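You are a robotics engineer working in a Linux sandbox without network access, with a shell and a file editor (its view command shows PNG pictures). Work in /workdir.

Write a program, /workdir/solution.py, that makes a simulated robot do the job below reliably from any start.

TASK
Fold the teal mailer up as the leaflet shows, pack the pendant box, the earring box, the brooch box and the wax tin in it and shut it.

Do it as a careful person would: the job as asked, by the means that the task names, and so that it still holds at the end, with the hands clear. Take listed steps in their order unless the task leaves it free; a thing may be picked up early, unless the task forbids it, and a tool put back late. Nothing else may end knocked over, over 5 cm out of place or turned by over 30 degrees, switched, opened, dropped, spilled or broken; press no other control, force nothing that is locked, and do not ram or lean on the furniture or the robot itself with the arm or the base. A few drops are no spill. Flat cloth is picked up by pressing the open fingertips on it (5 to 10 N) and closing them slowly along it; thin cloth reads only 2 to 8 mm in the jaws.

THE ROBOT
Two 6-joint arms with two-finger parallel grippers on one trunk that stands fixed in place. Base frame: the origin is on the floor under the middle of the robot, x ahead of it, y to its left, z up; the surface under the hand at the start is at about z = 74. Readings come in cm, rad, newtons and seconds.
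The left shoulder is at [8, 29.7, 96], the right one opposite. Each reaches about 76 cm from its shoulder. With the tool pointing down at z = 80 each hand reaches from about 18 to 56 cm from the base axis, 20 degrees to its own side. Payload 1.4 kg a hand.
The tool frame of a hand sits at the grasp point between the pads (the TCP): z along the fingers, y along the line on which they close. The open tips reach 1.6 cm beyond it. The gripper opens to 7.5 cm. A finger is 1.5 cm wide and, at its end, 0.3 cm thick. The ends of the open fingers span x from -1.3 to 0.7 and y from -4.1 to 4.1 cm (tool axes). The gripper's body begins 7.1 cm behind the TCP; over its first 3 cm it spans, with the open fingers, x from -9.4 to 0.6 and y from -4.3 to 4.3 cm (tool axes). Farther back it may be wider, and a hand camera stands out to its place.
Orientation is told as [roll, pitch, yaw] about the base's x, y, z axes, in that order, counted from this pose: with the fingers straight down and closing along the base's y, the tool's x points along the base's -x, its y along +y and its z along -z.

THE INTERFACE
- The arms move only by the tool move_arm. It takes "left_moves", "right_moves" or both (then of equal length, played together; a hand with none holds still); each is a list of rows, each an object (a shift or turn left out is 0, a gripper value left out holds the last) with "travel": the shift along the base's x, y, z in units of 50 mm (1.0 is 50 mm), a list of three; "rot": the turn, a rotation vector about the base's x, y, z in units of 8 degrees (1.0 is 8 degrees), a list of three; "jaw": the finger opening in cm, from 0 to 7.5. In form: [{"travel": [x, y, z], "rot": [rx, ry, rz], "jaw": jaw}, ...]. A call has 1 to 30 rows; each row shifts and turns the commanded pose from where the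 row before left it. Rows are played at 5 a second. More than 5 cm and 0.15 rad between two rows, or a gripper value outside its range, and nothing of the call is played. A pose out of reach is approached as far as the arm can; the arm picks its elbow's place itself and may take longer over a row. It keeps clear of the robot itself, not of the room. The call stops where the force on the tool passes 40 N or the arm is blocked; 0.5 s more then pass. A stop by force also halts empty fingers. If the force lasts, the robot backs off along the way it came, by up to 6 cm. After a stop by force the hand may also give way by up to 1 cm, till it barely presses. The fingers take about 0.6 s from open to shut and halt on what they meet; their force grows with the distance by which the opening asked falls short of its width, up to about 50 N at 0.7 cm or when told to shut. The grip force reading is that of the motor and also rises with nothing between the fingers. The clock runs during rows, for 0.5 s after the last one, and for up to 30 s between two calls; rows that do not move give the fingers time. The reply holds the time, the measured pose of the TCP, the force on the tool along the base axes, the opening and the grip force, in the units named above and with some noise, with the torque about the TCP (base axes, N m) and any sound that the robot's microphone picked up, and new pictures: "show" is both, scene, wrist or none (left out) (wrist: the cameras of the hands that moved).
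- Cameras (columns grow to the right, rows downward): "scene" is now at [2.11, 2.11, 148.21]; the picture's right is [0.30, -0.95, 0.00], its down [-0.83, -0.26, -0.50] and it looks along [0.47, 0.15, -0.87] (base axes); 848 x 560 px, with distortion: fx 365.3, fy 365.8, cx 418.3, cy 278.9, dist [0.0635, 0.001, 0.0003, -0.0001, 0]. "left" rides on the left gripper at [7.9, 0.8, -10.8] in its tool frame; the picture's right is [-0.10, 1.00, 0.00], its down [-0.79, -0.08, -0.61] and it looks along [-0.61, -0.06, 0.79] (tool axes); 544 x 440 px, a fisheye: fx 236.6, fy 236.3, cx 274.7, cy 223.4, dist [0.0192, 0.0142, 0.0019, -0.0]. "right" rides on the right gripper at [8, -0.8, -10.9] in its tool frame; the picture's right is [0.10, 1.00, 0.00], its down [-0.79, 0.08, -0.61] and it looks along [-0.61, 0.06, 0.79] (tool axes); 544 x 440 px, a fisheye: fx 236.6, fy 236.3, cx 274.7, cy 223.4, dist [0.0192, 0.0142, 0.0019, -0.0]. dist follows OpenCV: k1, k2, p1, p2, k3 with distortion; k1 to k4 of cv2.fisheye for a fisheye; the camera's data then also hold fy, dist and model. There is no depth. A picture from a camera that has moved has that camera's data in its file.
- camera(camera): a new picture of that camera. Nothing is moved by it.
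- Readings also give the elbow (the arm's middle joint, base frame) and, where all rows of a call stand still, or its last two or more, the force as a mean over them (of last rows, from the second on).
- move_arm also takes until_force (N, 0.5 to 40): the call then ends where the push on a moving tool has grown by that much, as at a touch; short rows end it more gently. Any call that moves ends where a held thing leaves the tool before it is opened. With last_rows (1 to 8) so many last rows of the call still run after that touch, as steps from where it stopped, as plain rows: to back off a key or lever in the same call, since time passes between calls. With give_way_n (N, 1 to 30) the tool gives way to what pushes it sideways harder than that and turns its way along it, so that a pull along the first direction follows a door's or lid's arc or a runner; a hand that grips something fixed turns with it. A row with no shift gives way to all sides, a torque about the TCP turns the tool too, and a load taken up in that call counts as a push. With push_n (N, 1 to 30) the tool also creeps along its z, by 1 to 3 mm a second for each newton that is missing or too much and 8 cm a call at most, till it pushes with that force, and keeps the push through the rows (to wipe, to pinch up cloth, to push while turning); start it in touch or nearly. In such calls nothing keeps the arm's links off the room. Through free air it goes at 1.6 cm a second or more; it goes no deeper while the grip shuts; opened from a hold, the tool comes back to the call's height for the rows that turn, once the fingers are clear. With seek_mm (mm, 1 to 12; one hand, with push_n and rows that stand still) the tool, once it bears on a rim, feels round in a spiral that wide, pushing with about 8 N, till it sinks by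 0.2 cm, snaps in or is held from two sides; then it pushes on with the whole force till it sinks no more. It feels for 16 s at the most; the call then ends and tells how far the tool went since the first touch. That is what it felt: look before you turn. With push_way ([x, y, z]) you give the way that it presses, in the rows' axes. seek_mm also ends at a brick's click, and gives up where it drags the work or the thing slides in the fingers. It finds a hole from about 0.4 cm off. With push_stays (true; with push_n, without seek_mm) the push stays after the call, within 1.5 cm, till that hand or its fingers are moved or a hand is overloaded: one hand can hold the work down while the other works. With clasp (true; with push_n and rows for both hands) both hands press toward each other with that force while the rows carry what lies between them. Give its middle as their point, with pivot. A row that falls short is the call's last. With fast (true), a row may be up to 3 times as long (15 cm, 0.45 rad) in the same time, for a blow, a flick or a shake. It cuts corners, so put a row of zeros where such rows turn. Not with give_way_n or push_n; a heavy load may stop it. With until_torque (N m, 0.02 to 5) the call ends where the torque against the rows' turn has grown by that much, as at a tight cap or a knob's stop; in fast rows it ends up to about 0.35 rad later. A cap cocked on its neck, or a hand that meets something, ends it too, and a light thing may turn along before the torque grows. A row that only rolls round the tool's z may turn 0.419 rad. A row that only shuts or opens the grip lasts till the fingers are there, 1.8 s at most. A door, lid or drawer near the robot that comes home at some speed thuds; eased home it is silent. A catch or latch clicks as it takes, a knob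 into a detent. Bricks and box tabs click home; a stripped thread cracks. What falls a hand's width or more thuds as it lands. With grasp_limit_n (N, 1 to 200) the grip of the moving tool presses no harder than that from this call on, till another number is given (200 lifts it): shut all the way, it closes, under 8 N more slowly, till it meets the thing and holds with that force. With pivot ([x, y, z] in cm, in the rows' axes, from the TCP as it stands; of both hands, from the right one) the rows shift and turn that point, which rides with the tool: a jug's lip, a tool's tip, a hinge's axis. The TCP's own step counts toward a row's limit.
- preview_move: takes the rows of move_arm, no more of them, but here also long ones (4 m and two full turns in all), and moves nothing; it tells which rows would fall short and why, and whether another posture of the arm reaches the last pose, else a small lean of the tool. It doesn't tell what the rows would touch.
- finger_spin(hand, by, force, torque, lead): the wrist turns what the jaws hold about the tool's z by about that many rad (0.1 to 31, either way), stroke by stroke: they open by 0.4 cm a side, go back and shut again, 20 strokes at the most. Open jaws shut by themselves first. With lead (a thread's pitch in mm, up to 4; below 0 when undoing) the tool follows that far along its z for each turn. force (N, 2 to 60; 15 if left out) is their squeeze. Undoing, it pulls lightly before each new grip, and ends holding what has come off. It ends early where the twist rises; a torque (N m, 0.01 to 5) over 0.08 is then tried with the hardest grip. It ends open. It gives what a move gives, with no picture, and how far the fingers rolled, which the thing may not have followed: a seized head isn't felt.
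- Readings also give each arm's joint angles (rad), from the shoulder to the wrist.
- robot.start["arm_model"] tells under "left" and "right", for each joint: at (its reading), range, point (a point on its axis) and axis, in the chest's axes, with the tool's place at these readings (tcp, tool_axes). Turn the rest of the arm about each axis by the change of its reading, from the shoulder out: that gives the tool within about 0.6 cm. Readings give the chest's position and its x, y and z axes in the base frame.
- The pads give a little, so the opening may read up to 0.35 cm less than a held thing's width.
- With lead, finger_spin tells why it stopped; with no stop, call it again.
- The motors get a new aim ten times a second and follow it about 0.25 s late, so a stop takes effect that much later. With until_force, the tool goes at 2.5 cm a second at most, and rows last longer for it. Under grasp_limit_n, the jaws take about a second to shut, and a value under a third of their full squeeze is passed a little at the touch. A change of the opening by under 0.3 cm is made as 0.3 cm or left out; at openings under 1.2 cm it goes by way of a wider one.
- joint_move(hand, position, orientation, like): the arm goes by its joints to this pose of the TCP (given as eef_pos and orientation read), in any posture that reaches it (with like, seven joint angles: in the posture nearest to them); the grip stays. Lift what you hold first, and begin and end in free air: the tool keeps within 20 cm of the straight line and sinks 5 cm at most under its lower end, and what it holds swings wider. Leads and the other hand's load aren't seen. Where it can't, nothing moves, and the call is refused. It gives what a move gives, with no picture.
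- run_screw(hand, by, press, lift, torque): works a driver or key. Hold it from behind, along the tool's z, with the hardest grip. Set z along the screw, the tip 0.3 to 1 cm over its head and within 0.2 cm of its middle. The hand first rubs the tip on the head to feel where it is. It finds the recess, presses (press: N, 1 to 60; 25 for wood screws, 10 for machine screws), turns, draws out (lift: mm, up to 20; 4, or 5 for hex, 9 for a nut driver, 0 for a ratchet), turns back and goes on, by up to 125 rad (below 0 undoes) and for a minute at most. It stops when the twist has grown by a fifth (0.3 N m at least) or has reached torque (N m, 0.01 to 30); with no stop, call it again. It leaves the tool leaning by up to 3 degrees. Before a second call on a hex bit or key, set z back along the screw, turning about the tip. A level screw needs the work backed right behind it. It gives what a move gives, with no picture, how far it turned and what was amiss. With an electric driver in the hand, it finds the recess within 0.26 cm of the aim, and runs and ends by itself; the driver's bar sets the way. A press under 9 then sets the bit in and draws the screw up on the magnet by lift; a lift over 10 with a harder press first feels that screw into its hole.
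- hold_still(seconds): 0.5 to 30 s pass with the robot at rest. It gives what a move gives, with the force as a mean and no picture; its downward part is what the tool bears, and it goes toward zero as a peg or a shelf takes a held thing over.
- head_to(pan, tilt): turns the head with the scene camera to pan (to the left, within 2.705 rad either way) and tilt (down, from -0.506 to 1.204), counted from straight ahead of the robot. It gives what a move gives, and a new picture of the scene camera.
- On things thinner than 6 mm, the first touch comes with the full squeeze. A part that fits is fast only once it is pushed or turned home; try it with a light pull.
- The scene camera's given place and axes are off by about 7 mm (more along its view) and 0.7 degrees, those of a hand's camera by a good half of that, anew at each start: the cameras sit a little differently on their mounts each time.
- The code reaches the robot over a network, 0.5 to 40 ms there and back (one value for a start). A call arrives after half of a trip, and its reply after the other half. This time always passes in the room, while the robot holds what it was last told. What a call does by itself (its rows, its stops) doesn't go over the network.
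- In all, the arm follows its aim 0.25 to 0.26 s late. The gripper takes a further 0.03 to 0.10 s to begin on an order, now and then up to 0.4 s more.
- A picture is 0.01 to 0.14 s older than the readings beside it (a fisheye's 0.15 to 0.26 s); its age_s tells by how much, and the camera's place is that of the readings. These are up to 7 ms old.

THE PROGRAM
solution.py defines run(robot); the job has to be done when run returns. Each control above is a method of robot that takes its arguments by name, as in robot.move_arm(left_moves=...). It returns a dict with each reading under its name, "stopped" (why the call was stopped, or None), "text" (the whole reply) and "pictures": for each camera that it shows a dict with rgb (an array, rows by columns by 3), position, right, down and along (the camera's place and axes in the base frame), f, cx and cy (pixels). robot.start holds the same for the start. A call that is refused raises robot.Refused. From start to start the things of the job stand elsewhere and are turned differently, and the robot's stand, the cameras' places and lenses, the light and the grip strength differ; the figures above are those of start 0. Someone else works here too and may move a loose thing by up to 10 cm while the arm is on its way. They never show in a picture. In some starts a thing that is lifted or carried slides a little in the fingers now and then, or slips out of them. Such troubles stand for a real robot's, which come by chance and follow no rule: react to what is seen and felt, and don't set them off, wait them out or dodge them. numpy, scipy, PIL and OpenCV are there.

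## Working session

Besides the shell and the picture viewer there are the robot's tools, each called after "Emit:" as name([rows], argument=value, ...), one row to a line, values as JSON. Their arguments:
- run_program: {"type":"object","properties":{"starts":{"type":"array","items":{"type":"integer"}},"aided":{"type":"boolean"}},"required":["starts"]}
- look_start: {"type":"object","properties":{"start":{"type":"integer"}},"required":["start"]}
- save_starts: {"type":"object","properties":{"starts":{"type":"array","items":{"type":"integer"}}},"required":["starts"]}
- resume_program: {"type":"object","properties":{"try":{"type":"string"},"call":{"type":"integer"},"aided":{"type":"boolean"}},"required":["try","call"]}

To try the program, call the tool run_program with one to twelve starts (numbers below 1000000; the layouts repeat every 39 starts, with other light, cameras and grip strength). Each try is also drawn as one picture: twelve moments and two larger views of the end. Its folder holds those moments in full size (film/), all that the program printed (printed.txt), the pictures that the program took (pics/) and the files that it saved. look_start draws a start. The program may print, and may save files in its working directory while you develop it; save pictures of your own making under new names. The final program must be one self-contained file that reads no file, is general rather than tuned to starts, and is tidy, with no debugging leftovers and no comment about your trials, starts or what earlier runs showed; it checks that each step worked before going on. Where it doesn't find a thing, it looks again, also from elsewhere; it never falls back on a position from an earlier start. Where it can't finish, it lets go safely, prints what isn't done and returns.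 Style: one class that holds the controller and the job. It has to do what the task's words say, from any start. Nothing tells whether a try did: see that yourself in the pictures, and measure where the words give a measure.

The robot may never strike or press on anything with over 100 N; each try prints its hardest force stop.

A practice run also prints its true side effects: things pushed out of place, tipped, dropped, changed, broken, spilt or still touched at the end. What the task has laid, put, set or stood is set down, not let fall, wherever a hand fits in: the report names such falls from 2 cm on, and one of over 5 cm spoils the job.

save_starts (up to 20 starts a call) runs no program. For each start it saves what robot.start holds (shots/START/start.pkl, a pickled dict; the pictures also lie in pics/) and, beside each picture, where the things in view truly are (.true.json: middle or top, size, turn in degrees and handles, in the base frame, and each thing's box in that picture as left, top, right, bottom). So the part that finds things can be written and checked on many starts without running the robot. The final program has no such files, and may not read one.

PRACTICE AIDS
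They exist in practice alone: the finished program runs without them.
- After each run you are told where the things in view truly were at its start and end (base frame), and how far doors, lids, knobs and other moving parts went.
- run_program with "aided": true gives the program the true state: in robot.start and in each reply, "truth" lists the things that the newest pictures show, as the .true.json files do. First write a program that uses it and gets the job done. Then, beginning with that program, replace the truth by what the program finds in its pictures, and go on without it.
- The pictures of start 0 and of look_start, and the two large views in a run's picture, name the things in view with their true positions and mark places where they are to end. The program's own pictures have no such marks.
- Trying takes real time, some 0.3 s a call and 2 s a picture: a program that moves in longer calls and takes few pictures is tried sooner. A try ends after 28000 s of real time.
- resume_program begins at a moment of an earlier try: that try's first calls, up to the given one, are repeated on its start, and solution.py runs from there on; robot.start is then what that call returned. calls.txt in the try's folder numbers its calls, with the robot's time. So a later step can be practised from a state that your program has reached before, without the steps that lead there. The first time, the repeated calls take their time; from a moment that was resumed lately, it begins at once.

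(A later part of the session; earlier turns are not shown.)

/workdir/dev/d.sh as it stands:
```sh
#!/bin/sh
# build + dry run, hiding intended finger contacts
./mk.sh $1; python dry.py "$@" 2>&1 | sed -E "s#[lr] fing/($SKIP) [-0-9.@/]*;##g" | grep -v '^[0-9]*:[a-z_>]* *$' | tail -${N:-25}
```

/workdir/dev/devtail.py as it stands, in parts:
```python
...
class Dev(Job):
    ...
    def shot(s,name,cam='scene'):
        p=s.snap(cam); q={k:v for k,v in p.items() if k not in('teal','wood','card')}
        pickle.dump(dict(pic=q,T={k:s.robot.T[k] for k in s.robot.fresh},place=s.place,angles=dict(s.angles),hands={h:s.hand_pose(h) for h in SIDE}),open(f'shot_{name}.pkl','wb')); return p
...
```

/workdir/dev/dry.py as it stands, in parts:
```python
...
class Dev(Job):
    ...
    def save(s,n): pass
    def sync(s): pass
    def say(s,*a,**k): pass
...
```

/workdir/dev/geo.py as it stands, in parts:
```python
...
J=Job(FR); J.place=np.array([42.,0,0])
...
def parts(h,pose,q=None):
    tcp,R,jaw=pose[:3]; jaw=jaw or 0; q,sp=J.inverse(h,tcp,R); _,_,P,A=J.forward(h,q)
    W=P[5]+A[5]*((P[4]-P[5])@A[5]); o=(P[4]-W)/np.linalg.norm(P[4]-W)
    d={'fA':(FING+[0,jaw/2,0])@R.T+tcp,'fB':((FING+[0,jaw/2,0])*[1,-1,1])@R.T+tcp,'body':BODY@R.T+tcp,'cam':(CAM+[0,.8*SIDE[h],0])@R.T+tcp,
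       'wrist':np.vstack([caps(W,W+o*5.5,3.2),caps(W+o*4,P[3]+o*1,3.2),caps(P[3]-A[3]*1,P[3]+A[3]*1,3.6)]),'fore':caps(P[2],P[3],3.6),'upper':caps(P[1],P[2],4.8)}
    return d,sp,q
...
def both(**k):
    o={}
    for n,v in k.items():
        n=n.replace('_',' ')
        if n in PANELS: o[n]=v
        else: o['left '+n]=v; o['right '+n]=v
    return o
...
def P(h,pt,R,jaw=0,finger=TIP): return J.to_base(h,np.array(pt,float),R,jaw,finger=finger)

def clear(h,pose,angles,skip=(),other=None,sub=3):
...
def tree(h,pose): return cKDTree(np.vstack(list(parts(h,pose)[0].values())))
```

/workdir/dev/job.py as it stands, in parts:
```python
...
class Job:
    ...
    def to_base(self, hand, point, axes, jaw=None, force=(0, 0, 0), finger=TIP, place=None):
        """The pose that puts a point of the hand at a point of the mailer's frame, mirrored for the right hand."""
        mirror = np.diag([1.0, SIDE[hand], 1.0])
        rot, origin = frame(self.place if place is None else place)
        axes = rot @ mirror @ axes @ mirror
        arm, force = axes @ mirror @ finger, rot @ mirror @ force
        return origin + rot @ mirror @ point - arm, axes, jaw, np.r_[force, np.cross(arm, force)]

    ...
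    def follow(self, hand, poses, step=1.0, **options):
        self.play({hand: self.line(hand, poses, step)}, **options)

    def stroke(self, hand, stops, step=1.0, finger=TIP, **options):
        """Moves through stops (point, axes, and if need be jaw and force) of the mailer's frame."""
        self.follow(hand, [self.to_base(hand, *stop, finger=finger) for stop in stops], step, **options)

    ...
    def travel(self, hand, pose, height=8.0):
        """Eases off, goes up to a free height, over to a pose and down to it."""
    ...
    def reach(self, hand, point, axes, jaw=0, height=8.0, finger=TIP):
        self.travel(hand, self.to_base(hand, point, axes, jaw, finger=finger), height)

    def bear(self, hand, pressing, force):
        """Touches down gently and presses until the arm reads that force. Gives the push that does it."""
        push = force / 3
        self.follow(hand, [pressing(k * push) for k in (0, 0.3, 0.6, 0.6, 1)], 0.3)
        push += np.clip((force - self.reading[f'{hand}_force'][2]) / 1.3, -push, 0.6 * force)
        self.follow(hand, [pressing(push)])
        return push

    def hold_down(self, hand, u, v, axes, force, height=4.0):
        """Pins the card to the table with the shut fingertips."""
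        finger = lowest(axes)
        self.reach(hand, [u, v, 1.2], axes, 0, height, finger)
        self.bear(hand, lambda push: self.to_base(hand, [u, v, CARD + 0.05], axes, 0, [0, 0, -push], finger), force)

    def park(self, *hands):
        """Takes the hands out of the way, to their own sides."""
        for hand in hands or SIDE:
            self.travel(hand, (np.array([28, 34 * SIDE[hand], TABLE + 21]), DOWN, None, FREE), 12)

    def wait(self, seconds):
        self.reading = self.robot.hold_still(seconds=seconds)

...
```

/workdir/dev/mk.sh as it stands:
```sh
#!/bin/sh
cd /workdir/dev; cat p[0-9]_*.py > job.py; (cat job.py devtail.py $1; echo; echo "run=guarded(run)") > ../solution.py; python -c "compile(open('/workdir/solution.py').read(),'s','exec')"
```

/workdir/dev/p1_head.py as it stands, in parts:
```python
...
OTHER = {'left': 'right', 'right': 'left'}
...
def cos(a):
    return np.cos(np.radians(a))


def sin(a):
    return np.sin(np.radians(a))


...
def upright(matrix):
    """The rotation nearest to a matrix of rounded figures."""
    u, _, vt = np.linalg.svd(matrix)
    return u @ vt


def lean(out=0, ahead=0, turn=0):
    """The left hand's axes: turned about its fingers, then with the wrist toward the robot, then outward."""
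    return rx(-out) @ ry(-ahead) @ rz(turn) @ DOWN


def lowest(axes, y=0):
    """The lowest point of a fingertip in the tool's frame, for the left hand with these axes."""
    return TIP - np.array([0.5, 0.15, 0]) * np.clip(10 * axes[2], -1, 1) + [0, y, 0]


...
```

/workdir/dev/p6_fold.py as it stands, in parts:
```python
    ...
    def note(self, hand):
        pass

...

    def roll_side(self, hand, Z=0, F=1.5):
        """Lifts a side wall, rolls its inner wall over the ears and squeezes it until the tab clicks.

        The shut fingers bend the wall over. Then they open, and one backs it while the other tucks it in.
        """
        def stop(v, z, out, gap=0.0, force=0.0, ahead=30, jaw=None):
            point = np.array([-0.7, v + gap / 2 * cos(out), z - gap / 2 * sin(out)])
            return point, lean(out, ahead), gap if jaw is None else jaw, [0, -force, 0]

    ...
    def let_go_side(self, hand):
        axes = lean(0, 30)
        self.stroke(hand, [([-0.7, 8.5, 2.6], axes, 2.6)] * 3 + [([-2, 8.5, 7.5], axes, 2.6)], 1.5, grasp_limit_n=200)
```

```bash
cd /workdir; ls runs | tail -5; ls runs/045_start33; cat runs/045_start33/printed.txt | tail -60; ls runs/045_start33/pics | tail -30
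```

```text
041_start33
042_start33
043_start33
044_start33
045_start33
back.pkl
calls.txt
ears.pkl
film
film.png
front.pkl
left.pkl
pics
printed.txt
right.pkl
solution.py
  [67] r [-6.7  3.8  1.6] g5.1/0 front=12.3  35.8 0.2 2.0
  [76] l [16.2  8.7  1.3] g5.6/8 Lwing=37.0  36.1 0.2 3.0
  [84] l [ 5.   5.5 13.5] g7.5/0 back=75.1 lid=7.3 Lwing=19.2  36.4 0.1 1.0
  [89] l [-8.   5.9  5.7] g7.5/0 back=138.6 lid=14.4 RbackE=-4.7 Lwing=16.5  35.9 0.0 3.0
back [95] RfrontE=1.4 Lwing=16.4 P [35.9  0.   2.8]
  look: expected [37.8 -0.4 -8.3] is [38.  -0.1 -8.2]
  look: expected [40.   0.1  8.7] is [40.4  0.2  8.5]
  look: expected [41.8  0.2 -2.4] is [42.   0.1 -1.8]
shoved [107] RfrontE=1.3 Lwing=16.4 P [41.4  0.3 -1.6]
== saved back call 108 t 208.5
  [114] l [-2.4 16.3  1.7] g5.8/7 back=75.1 lid=0.7 Ltop=11.9 Linner=27.4  41.4 0.5 -2.0
  [123] r [-2.3 16.4  1.6] g5.8/6 RbackE=-1.0 Rtop=11.4 Rinner=27.7  41.4 0.0 -1.0
chains [126] RfrontE=1.2 Ltop=1.2 Rtop=1.3 Linner=8.7 Rinner=8.5 Lwing=16.4 P [41.4  0.2 -1.4]
  [132] l [-2.5  2.7  2.4] g0.0/44 front=137.0 LfrontE=-3.7 RfrontE=-3.7 Rtop=1.1  42.0 0.2 -4.0
front [138] LfrontE=-1.1 RfrontE=-1.1 Ltop=0.8 Rtop=1.1 Linner=8.8 Rinner=8.5 Lwing=16.3 P [41.9  0.3 -3.9]
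== saved front call 139 t 276.2
  [144] l [2.5 6.  1.8] g0.0/45 front=79.6 LfrontE=-1.1 RfrontE=-1.1 LbackE=134.4 Ltop=0.8 
  [149] l [-2.8  6.   1.5] g0.0/44 front=76.7 LfrontE=136.5 LbackE=78.3 
  [160] r [2.8 6.  2. ] g0.0/45 LfrontE=79.3 RbackE=136.9 
  [165] r [-2.6  6.1  1.6] g0.0/45 RfrontE=133.8 RbackE=79.6 Rinner=8.5 
ears [171] LfrontE=79.3 RfrontE=77.7 Ltop=0.7 Rtop=1.0 Linner=8.8 Rinner=8.6 Lwing=16.2 P [42.   0.2 -4.2]
== saved ears call 172 t 377.6
  [179] l [-0.8  7.9  9.8] g0.0/44 LfrontE=88.6 RfrontE=77.7 Louter=87.3 Ltop=7.3 Linner=18.2 
  [181] l [-0.9 16.9  3.3] g0.0/44 LfrontE=79.3 Louter=46.6 Ltop=1.4 Linner=11.4 
  [183] l [-0.9  9.3  4.6] g0.0/45 back=73.5 LfrontE=89.0 LbackE=88.9 Louter=88.5 
  [185] l [-0.8  8.4  7.2] g0.0/45 front=75.1 LfrontE=103.2 LbackE=101.8 Louter=93.5 Ltop=5.3 
  [187] l [-0.6  6.9  6.5] g0.0/45 front=72.9 back=71.5 LfrontE=119.7 LbackE=116.9 Louter=97.5 Ltop=37.6 Linner=22.0 
  [190] l [-0.6  7.5  5.6] g2.9/0 LfrontE=113.8 LbackE=114.0 Ltop=53.8 Linner=25.3 
  [192] l [-0.4  7.2  4.7] g2.5/11 Linner=60.6 
  [194] l [-0.4  7.3  4.2] g2.5/11 Ltop=51.9 Linner=64.7 
  [196] l [-0.1  8.   4. ] g1.7/28 LfrontE=97.1 LbackE=97.1 Louter=92.5 Ltop=37.6 Linner=109.7 
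  [200] l [-17.4  32.7  19.5] g2.6/0 LfrontE=79.3 Louter=55.5 Ltop=28.6 Linner=56.2 
== saved left call 201 t 428.5
  [208] r [-0.6  8.   9.9] g0.0/44 RfrontE=87.7 LbackE=78.3 Louter=49.1 Rtop=7.5 Rinner=18.3 
  [210] r [-0.6 17.   3.3] g0.0/44 Router=45.4 Rtop=1.4 Rinner=11.2 
  [212] r [-0.6  9.3  4.9] g0.0/44 RbackE=88.1 Router=86.5 
  [214] r [-0.6  8.3  7. ] g0.0/44 RfrontE=100.1 RbackE=100.2 Router=93.4 Rtop=4.2 
  [216] r [-0.2  7.1  6.5] g0.0/44 front=68.8 RfrontE=131.7 RbackE=132.3 Router=101.8 Rtop=12.6 Rinner=18.7 
  [219] r [-0.2  8.1  5.6] g3.0/0 front=62.5 RfrontE=147.3 RbackE=147.0 Router=109.3 Rtop=8.9 Rinner=13.9 
  [221] r [-0.2  7.2  4.8] g2.6/0 RfrontE=153.0 RbackE=152.5 Router=113.0 Rtop=71.6 
  [223] r [-0.   6.5  4.2] g1.5/0 RfrontE=161.1 RbackE=160.9 Router=119.1 Rtop=101.7 Rinner=5.9 
  [225] r [0.  6.3 4. ] g0.8/34 RfrontE=158.9 RbackE=158.8 Router=121.0 Rtop=116.7 Rinner=-14.2 
  [229] r [-12.   35.   19.5] g2.6/0 RfrontE=92.4 RbackE=92.4 Router=69.4 Rtop=60.8 Rinner=0.9 
== saved right call 230 t 478.4
229_scene.json
229_scene.png
231_scene.json
231_scene.png
233_scene.json
233_scene.png
235_scene.json
235_scene.png
239_scene.json
239_scene.png
247_scene.json
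247_scene.png
249_scene.json
249_scene.png
251_scene.json
251_scene.png
253_scene.json
253_scene.png
255_scene.json
255_scene.png
258_scene.json
258_scene.png
260_scene.json
260_scene.png
262_scene.json
262_scene.png
264_scene.json
264_scene.png
268_scene.json
268_scene.png
```

View /workdir/runs/045_start33/film.png

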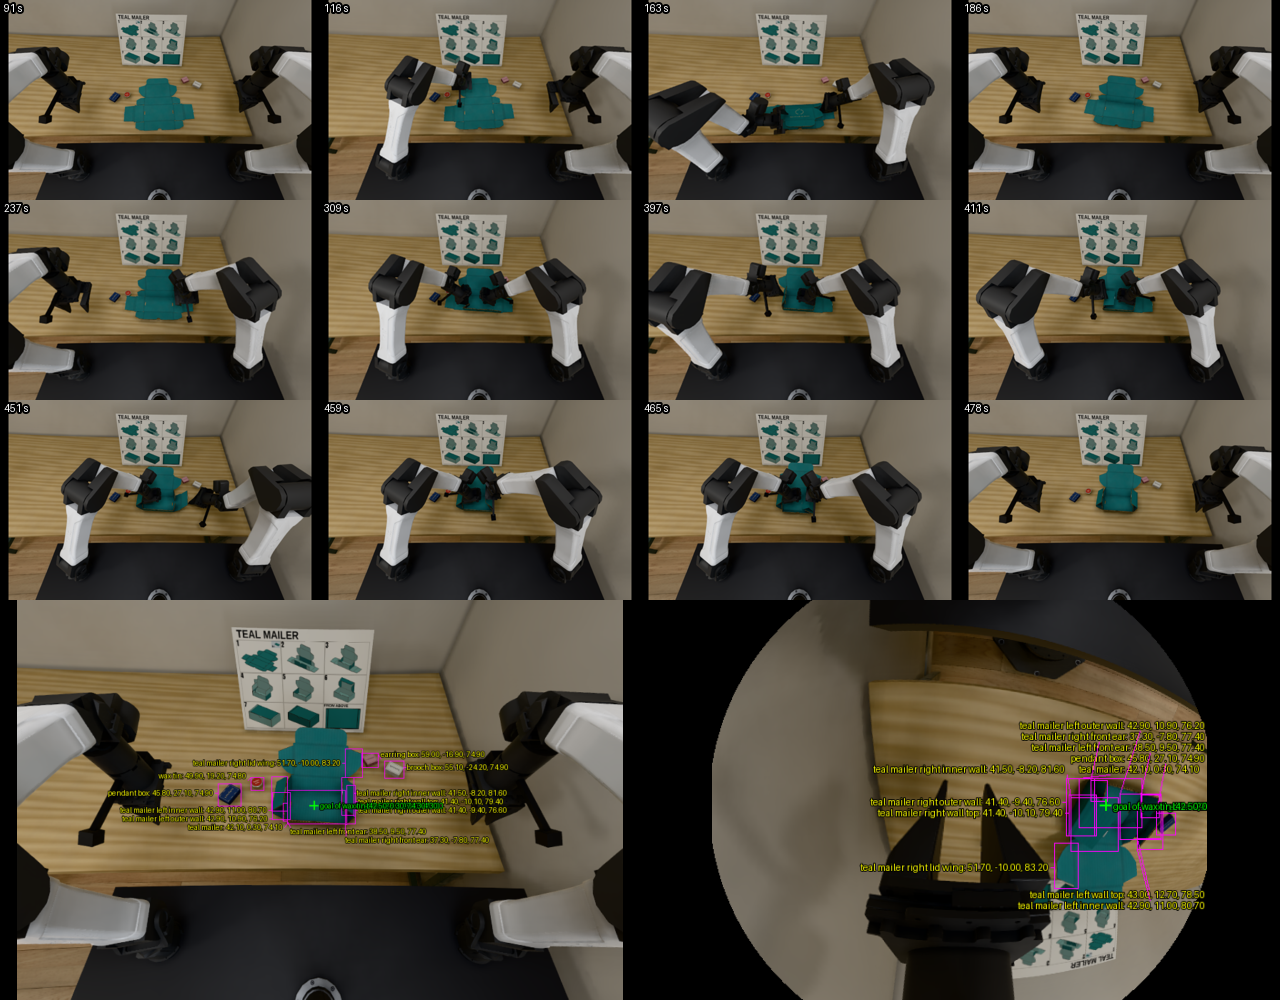

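```bash
cd /workdir; cat runs/045_start33/calls.txt | sed -n 168,176p; ls runs/045_start33/film; cat dev/sheet.py; cat runs/045_start33/pics/268_scene.json | head -c 900
```

```text
168 367.2 s move_arm
169 372.6 s move_arm
170 376.6 s move_arm
171 376.6 s camera
172 377.6 s hold_still
173 381.6 s move_arm
174 383.6 s move_arm
175 384.7 s move_arm
176 387.7 s move_arm
00_91s.png
01_116s.png
02_163s.png
03_186s.png
04_237s.png
05_309s.png
06_397s.png
07_411s.png
08_451s.png
09_459s.png
10_465s.png
11_478s.png
import pickle,json,glob,sys
from job import *
def truth(n):
    f=glob.glob(f'/workdir/shots/{n}/**/*scene*.true.json',recursive=True)[0]; d=json.load(open(f)); d=d if isinstance(d,list) else d.get('things',d)
    return {t['name']:t for t in d}
def top(n,sc=3):
    st=pickle.load(open(f'/workdir/shots/{n}/start.pkl','rb')); p=dict(st['pictures']['scene'])
    p['eye']=(np.array(p['position']),upright(np.stack([p['right'],p['down'],p['along']],1)))
    X,Y=np.meshgrid(np.arange(95,5,-1/sc),np.arange(55,-60,-1/sc),indexing='ij'); im=sample(p['rgb'],project(p,np.stack([X,Y,X*0+74],-1))).copy()
    im=np.clip(im*1.4,0,255).astype(np.uint8)
    px=lambda x,y:(int((55-y)*sc),int((95-x)*sc))
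    for x in(20,40,60,80): cv2.line(im,px(x,55),px(x,52),(255,255,255),1); cv2.line(im,px(x,1),px(x,-1),(255,255,255),1)
    T=truth(n)
    for k,c in(('pendant box',(0,0,255)),('wax tin',(255,0,0)),('earring box',(255,0,255)),('brooch box',(255,255,255))):
        if k in T: cv2.circle(im,px(*T[k]['centre'][:2]),int(2.8*sc),c,1)
    m=T['teal mailer']; rot,o=frame([*m['centre'][:2],m['yaw']+90])
    for P in PANELS.values(): cv2.polylines(im,[np.array([px(*q) for q in P[3]@rot[:2,:2].T+o[:2]])],True,(0,255,255),1)
    cv2.putText(im,str(n),(3,16),0,.6,(255,255,0),2); return im
if __name__=='__main__':
    for k,ns in enumerate((range(0,20),range(20,39))):
        ims=[top(n) for n in ns]; ims+= [ims[0]*0]*(20-len(ims))
        cv2.imwrite(f'/tmp/sheet{k}.png',np.vstack([np.hstack(ims[i:i+5]) for i in range(0,20,5)])[...,::-1])
{"position": [2.44, -0.0, 148.22], "right": [-0.0001, -1.0, 0.0], "down": [-0.868, 0.0001, -0.4965], "along": [0.4965, -0.0001, -0.868], "f": 388.4, "cx": 418.3, "cy": 278.9, "fy": 389.0, "dist": [0.0635, 0.001, 0.0003, -0.0001, 0], "model": "radial", "age_s": 0.037}
```

```bash
cd /workdir/dev; python - <<'E'
s=open('p6_fold.py').read()
s=s[:s.index('    def roll_side')]+'''    def lift_side(self, hand):
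        """Gets under a side wall's raised edge and stands the wall up, so that it stays half raised."""
        def stop(v, z, out=40, force=0.0, ahead=30):
            return [-0.7, v, z], lean(out, ahead), 0, [0, -force, 0]

        self.reach(hand, *stop(21.3, 1.2, ahead=15)[:3], 7)
        self.stroke(hand, [stop(20.8, 0.45, ahead=15), stop(19.3, 0.45, ahead=15), stop(19.1, 1.8, 42, 0.2, 15),
                           stop(18.3, 4.0, 44, 0.4, 20), stop(16.5, 6.5, 44, 0.5), stop(14, 8.5, 42, 0.5),
                           stop(11, 9.6, 40, 0.5), stop(8, 9.7, 35, 0.5)], 0.8)
        self.wait(3)
        self.stroke(hand, [stop(12, 9.6), stop(16, 8.5), stop(18, 9.5)], 1.5)
        self.angles.update({f'{hand} outer': 46, f'{hand} inner': 11})

    def crease_side(self, hand, D=0.3, F=1.5, B=125):
        """Breaks the crease at the outer wall's top, which the narrow strip beside it would otherwise leave straight."""
        def clamped(outer, inner, spare=D, jaw=0, force=0):
            along = np.array([0, cos(outer), sin(outer)])
            point = [-0.7, 8.83, 0.15] + 5.31 * along + spare * np.array([0, cos(inner), sin(inner)])
            return point, lean(90 - inner, 22), jaw, -force * along

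        finger, outer = np.array([0.7, 0, 1.6]), self.angles[f'{hand} outer']
        self.stroke(hand, [clamped(outer, outer + 10, 7.5, 4), clamped(outer, outer + 10, 7, 4), clamped(outer, outer + 5, D, 4)], 1.0, finger)
        self.note(hand)
        self.stroke(hand, [clamped(outer, outer + 3)] * 2, 1, finger, grasp_limit_n=30)
        self.note(hand)
        for stage in ((38, 70), (28, 95), (20, B)):
            self.stroke(hand, [clamped(*stage, force=F)], 0.5, finger)
            self.note(hand)
        self.wait(5)
        self.stroke(hand, [clamped(35, B), clamped(50, B), clamped(66, B)], 0.5, finger)
        self.wait(2)
        self.note(hand)
        self.stroke(hand, [clamped(50, 110), clamped(36, 98), clamped(36, 98, D, 3), clamped(36, 98, D, 3), clamped(36, 100, 7.5, 3)], 1.0, finger, grasp_limit_n=200)
        self.angles.update({f'{hand} outer': 36, f'{hand} top': 60, f'{hand} inner': 3})
        self.note(hand)

    def roll_side(self, hand, A=87):
        """One finger stands the outer wall up and backs it, while the other rolls the inner wall in until its tab clicks."""
        def backed(outer, out, gap, force, reach=4.3, jaw=None):
            along, across = np.array([0, cos(outer), sin(outer)]), np.array([0, -sin(outer), cos(outer)])
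            return self.to_base(hand, [-0.7, 8.83, 0.15] + reach * along - 0.15 * across, lean(out, 22),
                                gap if jaw is None else jaw, force * across, [0.7, gap / 2, 1.6])

        self.travel(hand, backed(14, 55, 7.5, 0, 7.5), 11)
        self.follow(hand, [backed(20, 55, 7.5, 0, 4.6)], 1)
        self.follow(hand, [backed(outer, 55 + outer / 18, 7.5, np.interp(outer, [30, 87], [0, 1.4])) for outer in (30, 45, 60, 75, A)], 0.6)
        self.angles[f'{hand} outer'] = 87
        self.note(hand)
        self.follow(hand, [backed(A, 60, gap, 1.4) for gap in np.arange(7, 4.4, -0.5)], 0.3)
        self.note(hand)
        for stage in ([(50, 4.2, 1.2, 4.3), (40, 3.9, 1, 4.3)], [(30, 3.6, 0.8, 4.3), (20, 3.3, 0.6, 4.3)], [(10, 3.0, 0.5, 4.2), (3, 2.7, 0.5, 3.9)],
                      [(3, 2.4, 0.5, 3.5), (3, 2.1, 0.6, 3.2)], [(3, 1.8, 0.7, 3.0), (2, 1.5, 0.8, 2.8)]):
            self.follow(hand, [backed(A, *stop) for stop in stage], 0.3)
            self.note(hand)
        self.follow(hand, [backed(90, 0, 0.97, 0.8, 2.7, 0)] * 4, grasp_limit_n=30)
        self.note(hand)
        self.angles.update({f'{hand} {name}': 90 for name in ('outer', 'top', 'inner', 'front ear', 'back ear')})

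    def let_go_side(self, hand):
        axes = lean(0, 22)
        self.stroke(hand, [([-0.7, 8.5, 3.0], axes, 2.6)] * 3 + [([-2, 8.5, 7.5], axes, 2.6)], 1.5, grasp_limit_n=200)
'''
open('p6_fold.py','w').write(s)
E
cat > e1.py <<'E'
def run(robot):
    j=Dev(robot,'045_start33/ears'); L,R='left','right'; j.sync(); j.looky=True
    for h,D in ((L,0.3),(R,0.9)):
        j.hold_down(OTHER[h],0,5,lean(25,8,-90),20,9)
        j.lift_side(h); j.note(h)
        j.crease_side(h,D); j.save(h+'_creased')
        j.roll_side(h); j.let_go_side(h)
        j.park(); j.note(h); j.save(h)
E
SKIP="zzz" ./d.sh e1.py
```

```text
5:lift_side l fing/left inner -0.1@;
6:crease_side l fing/left outer -0.1@; l fing/left top -0.1@; l fing/left inner -0.1@; l fing/left wing -0.1@; l body/left wing 1.0@; LR wrist/wrist 0.2@; l fing/lid 0.2@; l fing/left front ear 0.4@; l body/lid 1.0@; LR body/body 0.2@; LR body/fA 0.1@;
7:roll_side l fing/left inner -0.1@; l fing/left outer -0.1@; l fing/left top -0.1@; l fing/left front ear -0.1@; l fing/left wing -0.1@; l fing/left back ear 0.3@;
7:let_go_side l fing/left wing 0.0@;
5:lift_side r fing/right inner -0.1@;
6:crease_side r fing/right top -0.1@; r fing/right inner -0.1@; r fing/right outer -0.1@; LR wrist/wrist 0.2@; LR body/wrist 0.1@; r fing/lid 0.3@; LR body/body 0.1@;
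7:roll_side r fing/right inner -0.1@; r fing/right outer -0.1@; r fing/right top -0.1@; r fing/right front ear -0.1@; r fing/right back ear 0.3@;
dry ok
```

```bash
cd /workdir/dev; cat > /tmp/a.py <<'E'
from geo import *
J.place=np.array([42.,0,0])
base=dict(front=77,back=75); base.update(both(front_ear=80,back_ear=80)); base['left wing']=16
def clamped(outer,inner,u,ah,jaw=0,spare=.3):
    along=np.array([0,cos(outer),sin(outer)])
    return P('left',[u,8.83,.15]+5.31*along+spare*np.array([0,cos(inner),sin(inner)]),lean(90-inner,ah),jaw,np.array([.7,0,1.6]))
H={}
for nm,(u,v,ax) in dict(a=(0,5,lean(25,8,-90)),b=(0,4.5,lean(35,8,-90)),c=(0,3,lean(42,4,-90)),d=(-1,11.5,lean(35,15,0)),e=(0,6,lean(15,25,0)),f=(0,5,lean(25,25,0))).items():
    p=P('right',[u,v,.35],ax,0,lowest(ax)); H[nm]=tree('right',p); print(nm,clear('right',p,base,skip=('right outer',)))
for u,ah in((-.7,22),(-1.5,28),(-2,30),(-2.5,25),(-1.5,35)):
    print(u,ah)
    for o,b,jaw in((46,50,4),(28,95,0),(15,115,0),(20,125,0),(60,115,0),(66,125,0),(36,100,3)):
        p=clamped(o,b,u,ah,jaw); a=dict(base); a.update({'left outer':o,'left top':b-o})
        d=parts('left',p)[0]; X=np.vstack(list(d.values()))[::2]
        print('  ',o,b,clear('left',p,a,skip=('left outer','left top','left inner')),{k:round(float(t.query(X)[0].min()),1) for k,t in H.items()})
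E
PYTHONPATH=. python /tmp/a.py
```

```text
Traceback (most recent call last):
  File "/tmp/a.py", line 1, in <module>
    from geo import *
  File "/workdir/dev/geo.py", line 1, in <module>
    import pickle,numpy as np,cv2
ModuleNotFoundError: No module named 'cv2'
```

```bash
cd /workdir/dev; echo $PYTHONPATH; cp /tmp/a.py t1.py; python t1.py
```

```text
a (1.5, 'F/right front ear')
b (0.9, 'F/right front ear')
c (0.6, 'B/right front ear')
d (1.6, 'F/right top')
e (0.2, 'F/right front ear')
f (-0.1, 'F/right front ear')
-0.7 22
   46 50 (2.0, 'F/left front ear') {'a': 11.0, 'b': 12.7, 'c': 12.9, 'd': 22.8, 'e': 15.5, 'f': 16.1}
   28 95 (1.1, 'F/left wing') {'a': 7.1, 'b': 8.4, 'c': 8.4, 'd': 21.2, 'e': 11.4, 'f': 12.9}
   15 115 (1.0, 'F/left wing') {'a': 1.9, 'b': 3.8, 'c': 3.8, 'd': 15.3, 'e': 4.9, 'f': 7.1}
   20 125 (0.3, 'F/left front ear') {'a': 0.2, 'b': 0.2, 'c': 0.3, 'd': 11.5, 'e': 2.5, 'f': 4.0}
   60 115 (1.5, 'F/left front ear') {'a': 0.3, 'b': 2.4, 'c': 3.0, 'd': 14.7, 'e': 2.1, 'f': 4.6}
   66 125 (1.1, 'F/left front ear') {'a': 0.1, 'b': 0.2, 'c': 0.2, 'd': 10.4, 'e': 0.4, 'f': 1.0}
   36 100 (1.1, 'F/left front ear') {'a': 6.0, 'b': 7.2, 'c': 7.1, 'd': 20.0, 'e': 9.2, 'f': 11.7}
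-1.5 28
   46 50 (1.8, 'F/left front ear') {'a': 10.9, 'b': 12.6, 'c': 12.8, 'd': 22.8, 'e': 15.3, 'f': 15.9}
   28 95 (1.8, 'B/left inner') {'a': 7.1, 'b': 8.4, 'c': 8.4, 'd': 21.2, 'e': 11.6, 'f': 12.9}
   15 115 (1.0, 'F/left front ear') {'a': 2.4, 'b': 3.9, 'c': 3.9, 'd': 15.4, 'e': 5.1, 'f': 7.3}
   20 125 (0.1, 'F/left front ear') {'a': 0.2, 'b': 0.2, 'c': 0.1, 'd': 11.6, 'e': 2.6, 'f': 4.2}
   60 115 (1.3, 'F/left front ear') {'a': 0.6, 'b': 3.2, 'c': 3.0, 'd': 14.8, 'e': 2.8, 'f': 5.1}
   66 125 (0.9, 'F/left front ear') {'a': 0.1, 'b': 0.3, 'c': 0.6, 'd': 10.5, 'e': 0.4, 'f': 1.6}
   36 100 (1.1, 'F/left front ear') {'a': 6.0, 'b': 7.2, 'c': 7.1, 'd': 20.0, 'e': 9.5, 'f': 11.8}
-2 30
   46 50 (1.8, 'F/left front ear') {'a': 10.9, 'b': 12.5, 'c': 12.8, 'd': 22.8, 'e': 15.3, 'f': 15.9}
   28 95 (2.0, 'B/left inner') {'a': 7.2, 'b': 8.4, 'c': 8.4, 'd': 21.2, 'e': 11.9, 'f': 13.0}
   15 115 (1.0, 'F/left front ear') {'a': 2.8, 'b': 3.9, 'c': 3.9, 'd': 15.4, 'e': 5.4, 'f': 7.6}
   20 125 (0.2, 'B/front') {'a': 0.3, 'b': 0.2, 'c': 0.2, 'd': 11.6, 'e': 2.8, 'f': 4.3}
   60 115 (1.3, 'F/left front ear') {'a': 1.2, 'b': 3.2, 'c': 3.0, 'd': 14.8, 'e': 3.3, 'f': 5.5}
   66 125 (0.8, 'F/left front ear') {'a': 0.1, 'b': 0.6, 'c': 0.6, 'd': 10.6, 'e': 0.5, 'f': 2.0}
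   36 100 (1.1, 'F/left front ear') {'a': 6.0, 'b': 7.2, 'c': 7.1, 'd': 20.0, 'e': 9.9, 'f': 11.8}
-2.5 25
   46 50 (1.8, 'F/left front ear') {'a': 10.9, 'b': 12.6, 'c': 12.9, 'd': 22.8, 'e': 15.2, 'f': 15.8}
   28 95 (2.2, 'B/left inner') {'a': 7.1, 'b': 8.4, 'c': 8.4, 'd': 21.2, 'e': 11.5, 'f': 13.0}
   15 115 (1.1, 'F/left front ear') {'a': 2.3, 'b': 3.7, 'c': 3.7, 'd': 15.2, 'e': 4.9, 'f': 7.2}
   20 125 (0.3, 'F/left front ear') {'a': 0.1, 'b': 0.3, 'c': 0.1, 'd': 11.4, 'e': 2.6, 'f': 4.0}
   60 115 (1.2, 'F/left front ear') {'a': 0.5, 'b': 3.2, 'c': 3.0, 'd': 14.6, 'e': 2.7, 'f': 5.0}
   66 125 (0.8, 'F/left front ear') {'a': 0.0, 'b': 0.3, 'c': 0.6, 'd': 10.4, 'e': 0.4, 'f': 1.5}
   36 100 (1.1, 'F/left front ear') {'a': 6.0, 'b': 7.2, 'c': 7.1, 'd': 20.0, 'e': 9.4, 'f': 11.8}
-1.5 35
   46 50 (1.7, 'B/left inner') {'a': 10.9, 'b': 12.5, 'c': 12.8, 'd': 22.8, 'e': 15.3, 'f': 15.9}
   28 95 (1.7, 'B/left inner') {'a': 7.2, 'b': 8.4, 'c': 8.4, 'd': 21.2, 'e': 12.4, 'f': 13.0}
   15 115 (0.7, 'B/front') {'a': 3.1, 'b': 4.1, 'c': 4.0, 'd': 15.6, 'e': 6.0, 'f': 8.2}
   20 125 (-0.1, 'B/front') {'a': 0.6, 'b': 0.4, 'c': 0.6, 'd': 11.9, 'e': 3.5, 'f': 4.6}
   60 115 (1.3, 'F/left front ear') {'a': 1.9, 'b': 3.2, 'c': 3.0, 'd': 15.0, 'e': 4.1, 'f': 6.2}
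   66 125 (0.9, 'F/left front ear') {'a': 0.1, 'b': 0.9, 'c': 0.6, 'd': 10.8, 'e': 0.8, 'f': 2.9}
   36 100 (1.0, 'F/left front ear') {'a': 6.0, 'b': 7.2, 'c': 7.1, 'd': 20.0, 'e': 10.3, 'f': 11.8}
```

```bash
cd /workdir/dev; python - <<'E'
s=open('p6_fold.py').read()
s=s.replace("point = [-0.7, 8.83, 0.15] + 5.31","point = [-1.5, 8.83, 0.15] + 5.31").replace("lean(90 - inner, 22)","lean(90 - inner, 28)").replace("B=125","B=115")
s=s.replace("((38, 70), (28, 95), (20, B))","((36, 70), (25, 95), (14, B))").replace("[clamped(35, B), clamped(50, B), clamped(66, B)]","[clamped(30, B), clamped(45, B), clamped(58, B - 3)]")
s=s.replace("[clamped(50, 110), clamped(36, 98), clamped(36, 98, D, 3), clamped(36, 98, D, 3), clamped(36, 100, 7.5, 3)]","[clamped(45, 103), clamped(33, 95), clamped(33, 95, D, 2.5), clamped(33, 95, D, 2.5), clamped(33, 97, 7.5, 2.5)]")
s=s.replace("[-0.7, 8.83, 0.15] + reach * along - 0.15 * across, lean(out, 22)","[-1.2, 8.83, 0.15] + reach * along - 0.15 * across, lean(out, 30)").replace("axes = lean(0, 22)","axes = lean(0, 30)")
s=s.replace("([-0.7, 8.5, 3.0], axes, 2.6)] * 3 + [([-2, 8.5, 7.5]","([-0.9, 8.5, 3.1], axes, 2.6)] * 3 + [([-3, 8.5, 7.5]")
open('p6_fold.py','w').write(s)
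E
sed -i 's/0,5,lean(25,8,-90),20,9/0,3.5,lean(40,4,-90),20,9/' e1.py
SKIP="(left|right) (inner|outer|top)" ./d.sh e1.py
```

```text
7:roll_side    l fing/left front ear -0.1@;
7:roll_side      r fing/right front ear -0.1@;
dry ok
```

Emit:
resume_program(try="045_start33", call=172, aided=true)

```text
start 33: the program ran to its end; ended at 525 s after 97 calls; force stops 0; side effects: none; picture: runs/046_start33/film.png
truly, at the start (base frame, cm): teal mailer middle [42.1, 2.7, 74.1], turned -84.0 degrees; pendant box middle [45.8, 27.1, 74.9], turned -30.0 degrees; teal mailer inside top [42.5, 2.7, 74.3], turned -84.0 degrees; earring box middle [59.0, -16.9, 74.9], turned -66.0 degrees; brooch box middle [55.1, -24.2, 74.9], turned 57.0 degrees; wax tin middle [47.3, 19.7, 74.8], turned -55.0 degrees; teal mailer right front ear middle [35.5, -8.7, 74.1], turned to -0.0 degrees (shut 90.0, open 0.0); teal mailer right outer wall middle [43.2, -8.8, 74.1], turned to -0.0 degrees (shut 90.0, open 0.0); teal mailer front wall middle [34.4, 1.9, 74.1], turned to 0.0 degrees (shut 90.0, open 0.0); teal mailer right wall top middle [43.5, -11.7, 74.1], turned to -0.0 degrees (shut 90.0, open 0.0); teal mailer right inner wall middle [43.8, -14.6, 74.1], turned to -0.0 degrees (shut 90.0, open 0.0); teal mailer right back ear middle [50.8, -7.2, 74.1], turned to 0.0 degrees (shut 90.0, open 0.0); teal mailer left front ear middle [33.5, 12.6, 74.1], turned to -0.0 degrees (shut 90.0, open 0.0); teal mailer back wall middle [49.9, 3.4, 74.1], turned to -0.0 degrees (shut 90.0, open 0.0); teal mailer left outer wall middle [41.0, 14.1, 74.1], turned to -0.0 degrees (shut 90.0, open 0.0); teal mailer right lid wing middle [58.5, -5.4, 74.1], turned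 to 0.0 degrees (shut 90.0, open 0.0)
truly, at the end (base frame, cm): teal mailer middle [42.0, 1.0, 74.1], turned -94.0 degrees; pendant box middle [45.8, 27.1, 74.9], turned -30.0 degrees; teal mailer inside top [42.4, 0.9, 74.3], turned -94.0 degrees; earring box middle [59.0, -16.9, 74.9], turned -66.0 degrees; brooch box middle [55.1, -24.2, 74.9], turned 57.0 degrees; wax tin middle [49.9, 19.2, 74.8], turned -62.0 degrees; teal mailer left wall top middle [42.9, 13.4, 78.3], turned to 50.8 degrees (shut 90.0, open 0.0); teal mailer right wall top middle [41.0, -11.3, 78.6], turned to 12.5 degrees (shut 90.0, open 0.0); teal mailer left inner wall middle [42.8, 11.2, 79.9], turned to 53.1 degrees (shut 90.0, open 0.0); teal mailer right inner wall middle [41.2, -9.7, 80.7], turned to 71.7 degrees (shut 90.0, open 0.0); teal mailer left front ear middle [39.2, 10.1, 77.1], turned to 79.3 degrees (shut 90.0, open 0.0); teal mailer left outer wall middle [42.8, 11.6, 76.1], turned to 45.7 degrees (shut 90.0, open 0.0); teal mailer right front ear middle [37.8, -7.7, 77.1], turned to 77.8 degrees (shut 90.0, open 0.0); teal mailer right outer wall middle [41.2, -9.5, 76.2], turned to 50.6 degrees (shut 90.0, open 0.0); teal mailer left lid wing middle [49.3, 10.0, 84.4], turned to 16.1 degrees (shut 90.0, open 0.0); teal mailer right lid wing middle [48.4, -9.2, 84.3], turned to 0.2 degrees (shut 90.0, open 0.0)
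truly, parts that move: teal mailer right front ear turns from 90 (shut) to 0 (open) degrees: -0 at the start, -5.7 to 134 on the way, 77.8 at the end; teal mailer right outer wall turns from 90 (shut) to 0 (open) degrees: -0 at the start, -0.2 to 90.5 on the way, 50.6 at the end; teal mailer front wall turns from 90 (shut) to 0 (open) degrees: 0 at the start, 0 to 137.4 on the way, 78.2 at the end; teal mailer right wall top turns from 90 (shut) to 0 (open) degrees: -0 at the start, -0 to 31.4 on the way, 12.5 at the end; teal mailer right inner wall turns from 90 (shut) to 0 (open) degrees: -0 at the start, -0.2 to 129.8 on the way, 71.7 at the end; teal mailer right back ear turns from 90 (shut) to 0 (open) degrees: 0 at the start, -7.9 to 136.9 on the way, 80.2 at the end; teal mailer left front ear turns from 90 (shut) to 0 (open) degrees: -0 at the start, -5.7 to 136.6 on the way, 79.3 at the end; teal mailer back wall turns from 90 (shut) to 0 (open) degrees: -0 at the start, -0.1 to 80.1 on the way, 79.1 at the end
r=43.5 Ltop=18.7 Linner=7.4 
  [189] l [-1.1 13.4  3.1] g0.3/31 Louter=30.4 Ltop=56.9 
  [191] l [-1.1 13.7  2.2] g0.2/31 Louter=20.1 Ltop=88.1 
  [195] l [-1.1 11.4  5.2] g0.2/30 Louter=61.0 Ltop=46.9 Linner=4.8 
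  [197] l [-1.2 12.2 10.6] g2.5/0 Ltop=50.4 Linner=8.1 
== saved left_creased call 198 t 422.8
  [202] l [-1.   7.4  7.8] g7.5/0 front=75.1 back=73.5 LfrontE=89.0 LbackE=89.5 Louter=88.5 Linner=11.5 
  [204] l [-0.9  8.1  6.5] g4.5/1 LfrontE=93.0 LbackE=93.6 Louter=90.4 Ltop=45.2 
  [206] l [-0.9  7.7  6. ] g3.9/0 Ltop=52.6 Linner=13.1 
  [208] l [-0.8  7.5  5.4] g3.3/0 LfrontE=98.1 LbackE=99.4 Ltop=65.4 Linner=24.2 
  [210] l [-0.7  7.5  4.8] g2.7/0 LfrontE=104.5 LbackE=104.8 Louter=93.3 Ltop=63.3 Linner=52.5 
  [212] l [-0.6  7.9  4.3] g2.1/5 LfrontE=101.9 LbackE=101.8 Ltop=57.9 Linner=78.0 
  [214] l [-0.6  8.1  4.2] g1.6/15 LfrontE=97.9 LbackE=98.0 Ltop=53.2 Linner=96.3 
  [216] l [-0.6  8.2  4.1] g1.4/26 LfrontE=95.5 LbackE=95.6 Louter=91.7 Ltop=49.6 Linner=106.1 
  [220] l [-17.4  32.7  19.2] g2.6/0 LfrontE=79.3 Louter=52.5 Linner=53.2 
== saved left call 221 t 451.4
  [229] r [-0.6 18.   9.6] g0.0/45 back=77.0 LfrontE=81.5 LbackE=79.7 Louter=46.9 Ltop=40.1 Rtop=6.3 Linner=78.4 Rinner=13.7  42.0 0.9 -4.0
  [231] r [-1.  13.3  5. ] g4.0/0 Router=39.6 
  [233] r [-0.9 13.3  4.9] g1.9/0  
  [235] r [-1.  13.3  4.4] g0.2/31 Router=32.6 Rtop=12.6 Rinner=24.1 
  [237] r [-1.  13.3  3.7] g0.2/31 front=76.7 LfrontE=83.3 LbackE=81.3 Router=23.9 Rtop=19.6 Rinner=50.5 
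  [239] r [-1.  13.3  2.7] g0.2/31 Router=13.5 Rinner=82.7 
  [243] r [-0.9 11.4  5.8] g0.2/31 LfrontE=85.0 LbackE=82.9 Router=50.3 Rtop=9.2 Rinner=53.1 
  [245] r [-1.  12.4 10.7] g2.5/0 Ltop=44.0 Rtop=6.9 Linner=75.3 Rinner=47.2 
== saved right_creased call 246 t 496.4
  [250] r [-0.7  7.5  7.9] g7.5/0 back=78.7 RfrontE=85.3 RbackE=85.5 Router=75.6 
  [252] r [-0.7  8.2  6.8] g4.5/0 Router=78.8 
  [254] r [-0.6  7.7  6.3] g3.9/0 RfrontE=87.0 RbackE=87.1 Router=81.3 Rtop=11.2 Rinner=63.9 
  [256] r [-0.6  7.2  5.8] g3.3/0 Router=86.5 Rtop=14.5 Rinner=77.9 
  [258] r [-0.5  7.3  4.9] g2.7/0 Rtop=17.2 Rinner=106.5 
  [260] r [-0.4  7.4  4.2] g2.0/1 LfrontE=86.6 RfrontE=89.3 RbackE=89.3 Router=89.3 Rinner=124.8 
  [262] r [-0.4  7.5  4. ] g1.6/8 Rtop=19.4 Rinner=129.8 
  [264] r [-0.3  7.7  3.9] g1.3/27 LbackE=84.5 Rtop=31.4 Rinner=127.3 
  [268] r [-12.1  35.3  19.6] g2.6/0 LfrontE=79.3 RfrontE=77.8 Router=50.6 Ltop=50.8 Rtop=12.5 Linner=53.1 Rinner=71.7 
== saved right call 269 t 525.1
```

```bash
cd /workdir/runs; grep -E "(back|front)=1[3-9][0-9]" */printed.txt | cut -c1-230 | head -40; grep -l -E "1[34][0-9]\.[0-9]" */printed.txt; head -12 046_start33/printed.txt
```

```text
033_start33/printed.txt:  [128] l [-2.3  2.7  2.7] g0.0/0 front=140.5 LfrontE=-10.4 RfrontE=-10.4  | hold [ 0.6  2.3 -0.2] [-1.  3. 26.] 39.6 0.7 74.1 -1.0
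040_start33/printed.txt:  [108] l [-2.4  2.6  2.4] g0.0/39 front=137.8 back=68.2 lid=-0.2 LfrontE=-5.0 RfrontE=-5.0 RbackE=-1.1  | hold [ 1.   2.2 -0. ] [ 0.  1. 20.] 41.3 0.0 74.1 -4.0
041_start33/printed.txt:  [126] l [-2.1  2.6  2.8] g0.1/0 front=138.6 LfrontE=-6.8 RfrontE=-6.8  | hold [ 0.9  2.2 -0.1] [-1.  3. 22.] 41.4 0.4 74.1 -4.0
044_start33/printed.txt:  [90] l [-8.   6.1  5.7] g7.5/0 back=137.9 lid=13.4 RbackE=-4.0 Lwing=6.8  37.2 -0.3 5.0
045_start33/printed.txt:  [89] l [-8.   5.9  5.7] g7.5/0 back=138.6 lid=14.4 RbackE=-4.7 Lwing=16.5  35.9 0.0 3.0
045_start33/printed.txt:  [132] l [-2.5  2.7  2.4] g0.0/44 front=137.0 LfrontE=-3.7 RfrontE=-3.7 Rtop=1.1  42.0 0.2 -4.0
015_start33/printed.txt
016_start33/printed.txt
026_start33/printed.txt
031_start33/printed.txt
032_start33/printed.txt
033_start33/printed.txt
040_start33/printed.txt
041_start33/printed.txt
044_start33/printed.txt
045_start33/printed.txt
  [181] l [-0.8 17.9  9.4] g0.0/45 RfrontE=77.7 Louter=46.5 Linner=11.4 
  [183] l [-1.1 12.7  4.4] g4.0/0  
  [185] l [-1.2 12.7  4.4] g1.5/0  
  [187] l [-1.1 12.8  4. ] g0.2/31 Louter=43.5 Ltop=18.7 Linner=7.4 
  [189] l [-1.1 13.4  3.1] g0.3/31 Louter=30.4 Ltop=56.9 
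  [191] l [-1.1 13.7  2.2] g0.2/31 Louter=20.1 Ltop=88.1 
  [195] l [-1.1 11.4  5.2] g0.2/30 Louter=61.0 Ltop=46.9 Linner=4.8 
  [197] l [-1.2 12.2 10.6] g2.5/0 Ltop=50.4 Linner=8.1 
== saved left_creased call 198 t 422.8
  [202] l [-1.   7.4  7.8] g7.5/0 front=75.1 back=73.5 LfrontE=89.0 LbackE=89.5 Louter=88.5 Linner=11.5 
  [204] l [-0.9  8.1  6.5] g4.5/1 LfrontE=93.0 LbackE=93.6 Louter=90.4 Ltop=45.2 
  [206] l [-0.9  7.7  6. ] g3.9/0 Ltop=52.6 Linner=13.1 
```

```bash
cd /workdir/runs; grep -h -E "1[34][0-9]\.[0-9]" 015_start33/printed.txt 016_start33/printed.txt 026_start33/printed.txt 031_start33/printed.txt 032_start33/printed.txt | cut -c1-200 | head -30; grep -B3 -A6 "front=140.5" 033_start33/printed.txt | cut -c1-200
```

```text
145 [-0.31 -5.85  2.86] [-1. -5.  5.] [140.2, 1.2, 1.2] [41.9, 2.7, 74.1] 
160 [-0.43 -5.8   2.6 ] [ 3. -8. 17.] [141.7, 1.2, 1.2] [41.9, 2.6, 74.1] 
(138, 0) [-0.36 -6.02  2.97] [-1. -3.  2.] [138.9, 1.1, 1.1] 
(138, 3) [-0.43 -5.95  3.06] [ 2. -2.  3.] [139.3, 1.1, 1.1] 
(138, 10) [-0.45 -6.01  3.08] [-1. -2.  2.] [138.7, 1.1, 1.1] 
(138, 25) [-0.54 -5.97  3.07] [ 0. -3.  2.] [139.2, 1.0, 1.1] 
(160, 0) [-0.74 -5.73  2.71] [ 1. -9. 19.] [141.8, 1.0, 1.1] 
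(160, 10) [-0.79 -5.71  2.68] [ 0. -8. 19.] [141.9, 1.0, 1.1] 
== saved prised call 100 t 134.3
== saved prised call 88 t 134.8
  [154] l [3.5 6.  2.7] g0.0/13 LbackE=131.9  | hold [-0.3  5.4  0. ] [-1.  2. 23.] 42.4 0.4 74.1 -18.0
  [122] l [-9.6  2.7  2.2] g0.0/0 front=33.7 lid=9.5  | hold [ 0.5  2.3 -0.2] [-1.  4. 25.] 39.6 0.7 74.1 -1.0
  [124] l [-6.4  2.7  4.2] g0.0/0 front=77.7  | hold [ 0.6  2.3 -0.2] [-1.  3. 26.] 39.6 0.7 74.1 -1.0
  [126] l [-3.1  2.6  3.5] g0.0/0 front=124.3  | hold [ 0.6  2.3 -0.2] [-1.  3. 25.] 39.6 0.7 74.1 -1.0
  [128] l [-2.3  2.7  2.7] g0.0/0 front=140.5 LfrontE=-10.4 RfrontE=-10.4  | hold [ 0.6  2.3 -0.2] [-1.  3. 26.] 39.6 0.7 74.1 -1.0
front [135] LfrontE=-3.1 RfrontE=-3.1 Ltop=1.0 Rtop=1.0 Linner=13.3 Rinner=12.2 Lwing=15.1 P [39.7  0.8 -1.2]
== saved front call 136 t 239.6
  [141] l [ 5.  12.2  2.8] g0.0/0 front=82.4 back=80.8 RfrontE=-3.1 LbackE=31.2  | hold [-0.6  3.2  0. ] [-0.  2. 20.] 39.7 0.8 74.1 -1.0
  [143] l [2.1 9.3 2.8] g0.0/0 LfrontE=-3.1 LbackE=88.9  | hold [-0.6  3.2  0. ] [-1.  2. 22.] 39.7 0.8 74.1 -1.0
  [145] l [3.1 6.3 3. ] g0.0/0 back=70.4 LbackE=135.9  | hold [-0.6  3.2  0. ] [-1.  2. 22.] 39.7 0.8 74.1 -1.0
  [147] l [4.5 5.4 3.6] g0.0/0 back=64.2 lid=6.6 LbackE=152.8  | hold [-0.6  3.2  0. ] [-1.  2. 22.] 39.7 0.8 74.1 -1.0
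```

```bash
cd /workdir/dev
python - <<'E'
s=open('p6_fold.py').read()
s=s.replace("    def lift_side(",'''    def hold_ears(self, hand):
        """Presses on the two ears of its side and draws them together, which stands the front and back walls upright."""
        def pressing(push, gap=5.0):
            return self.to_base(hand, [0, 9.2, 3.7 + 0.3 * gap], lean(45, 0, 90), gap, [0, 0, -push], [-1.3, 0, 0.5])

        tcp, *rest = pressing(0)
        self.travel(hand, (tcp + [0, 0, 1.2], *rest), 8)
        self.note(hand)
        push = self.bear(hand, pressing, 16)
        self.note(hand)
        for gap in (4.4, 3.8, 3.2, 2.6, 2.0):
            self.follow(hand, [pressing(push, gap)] * 2)
            self.note(hand)

    def lift_side(''')
open('p6_fold.py','w').write(s)
E
cat > e1.py <<'E'
def run(robot):
    j=Dev(robot,'046_start33/left_creased'); L,R='left','right'; j.park(); j.sync(); j.looky=True
    j.hold_ears(R); j.say('held',R); j.shot('a'); j.shot('b',R); j.save('held')
    j.roll_side(L); j.let_go_side(L)
    j.park(); j.note(L); j.save(L); j.say('end')
E
SKIP="(left|right) (inner|outer|top)" ./d.sh e1.py
```

```text
2:park ROW right -1.0@;
3:hold_ears>bear r fing/right back ear 0.0@; r fing/right front ear 0.1@;
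3:hold_ears r fing/right back ear -0.1@; r fing/right front ear -0.1@;
4:roll_side r fing/right back ear -0.0@; r fing/right front ear -0.1@;    l fing/left front ear -0.1@;
4:let_go_side r fing/right back ear -0.0@; r fing/right front ear -0.1@;
5:park r fing/right back ear -0.0@; r fing/right front ear -0.1@;
dry ok
```

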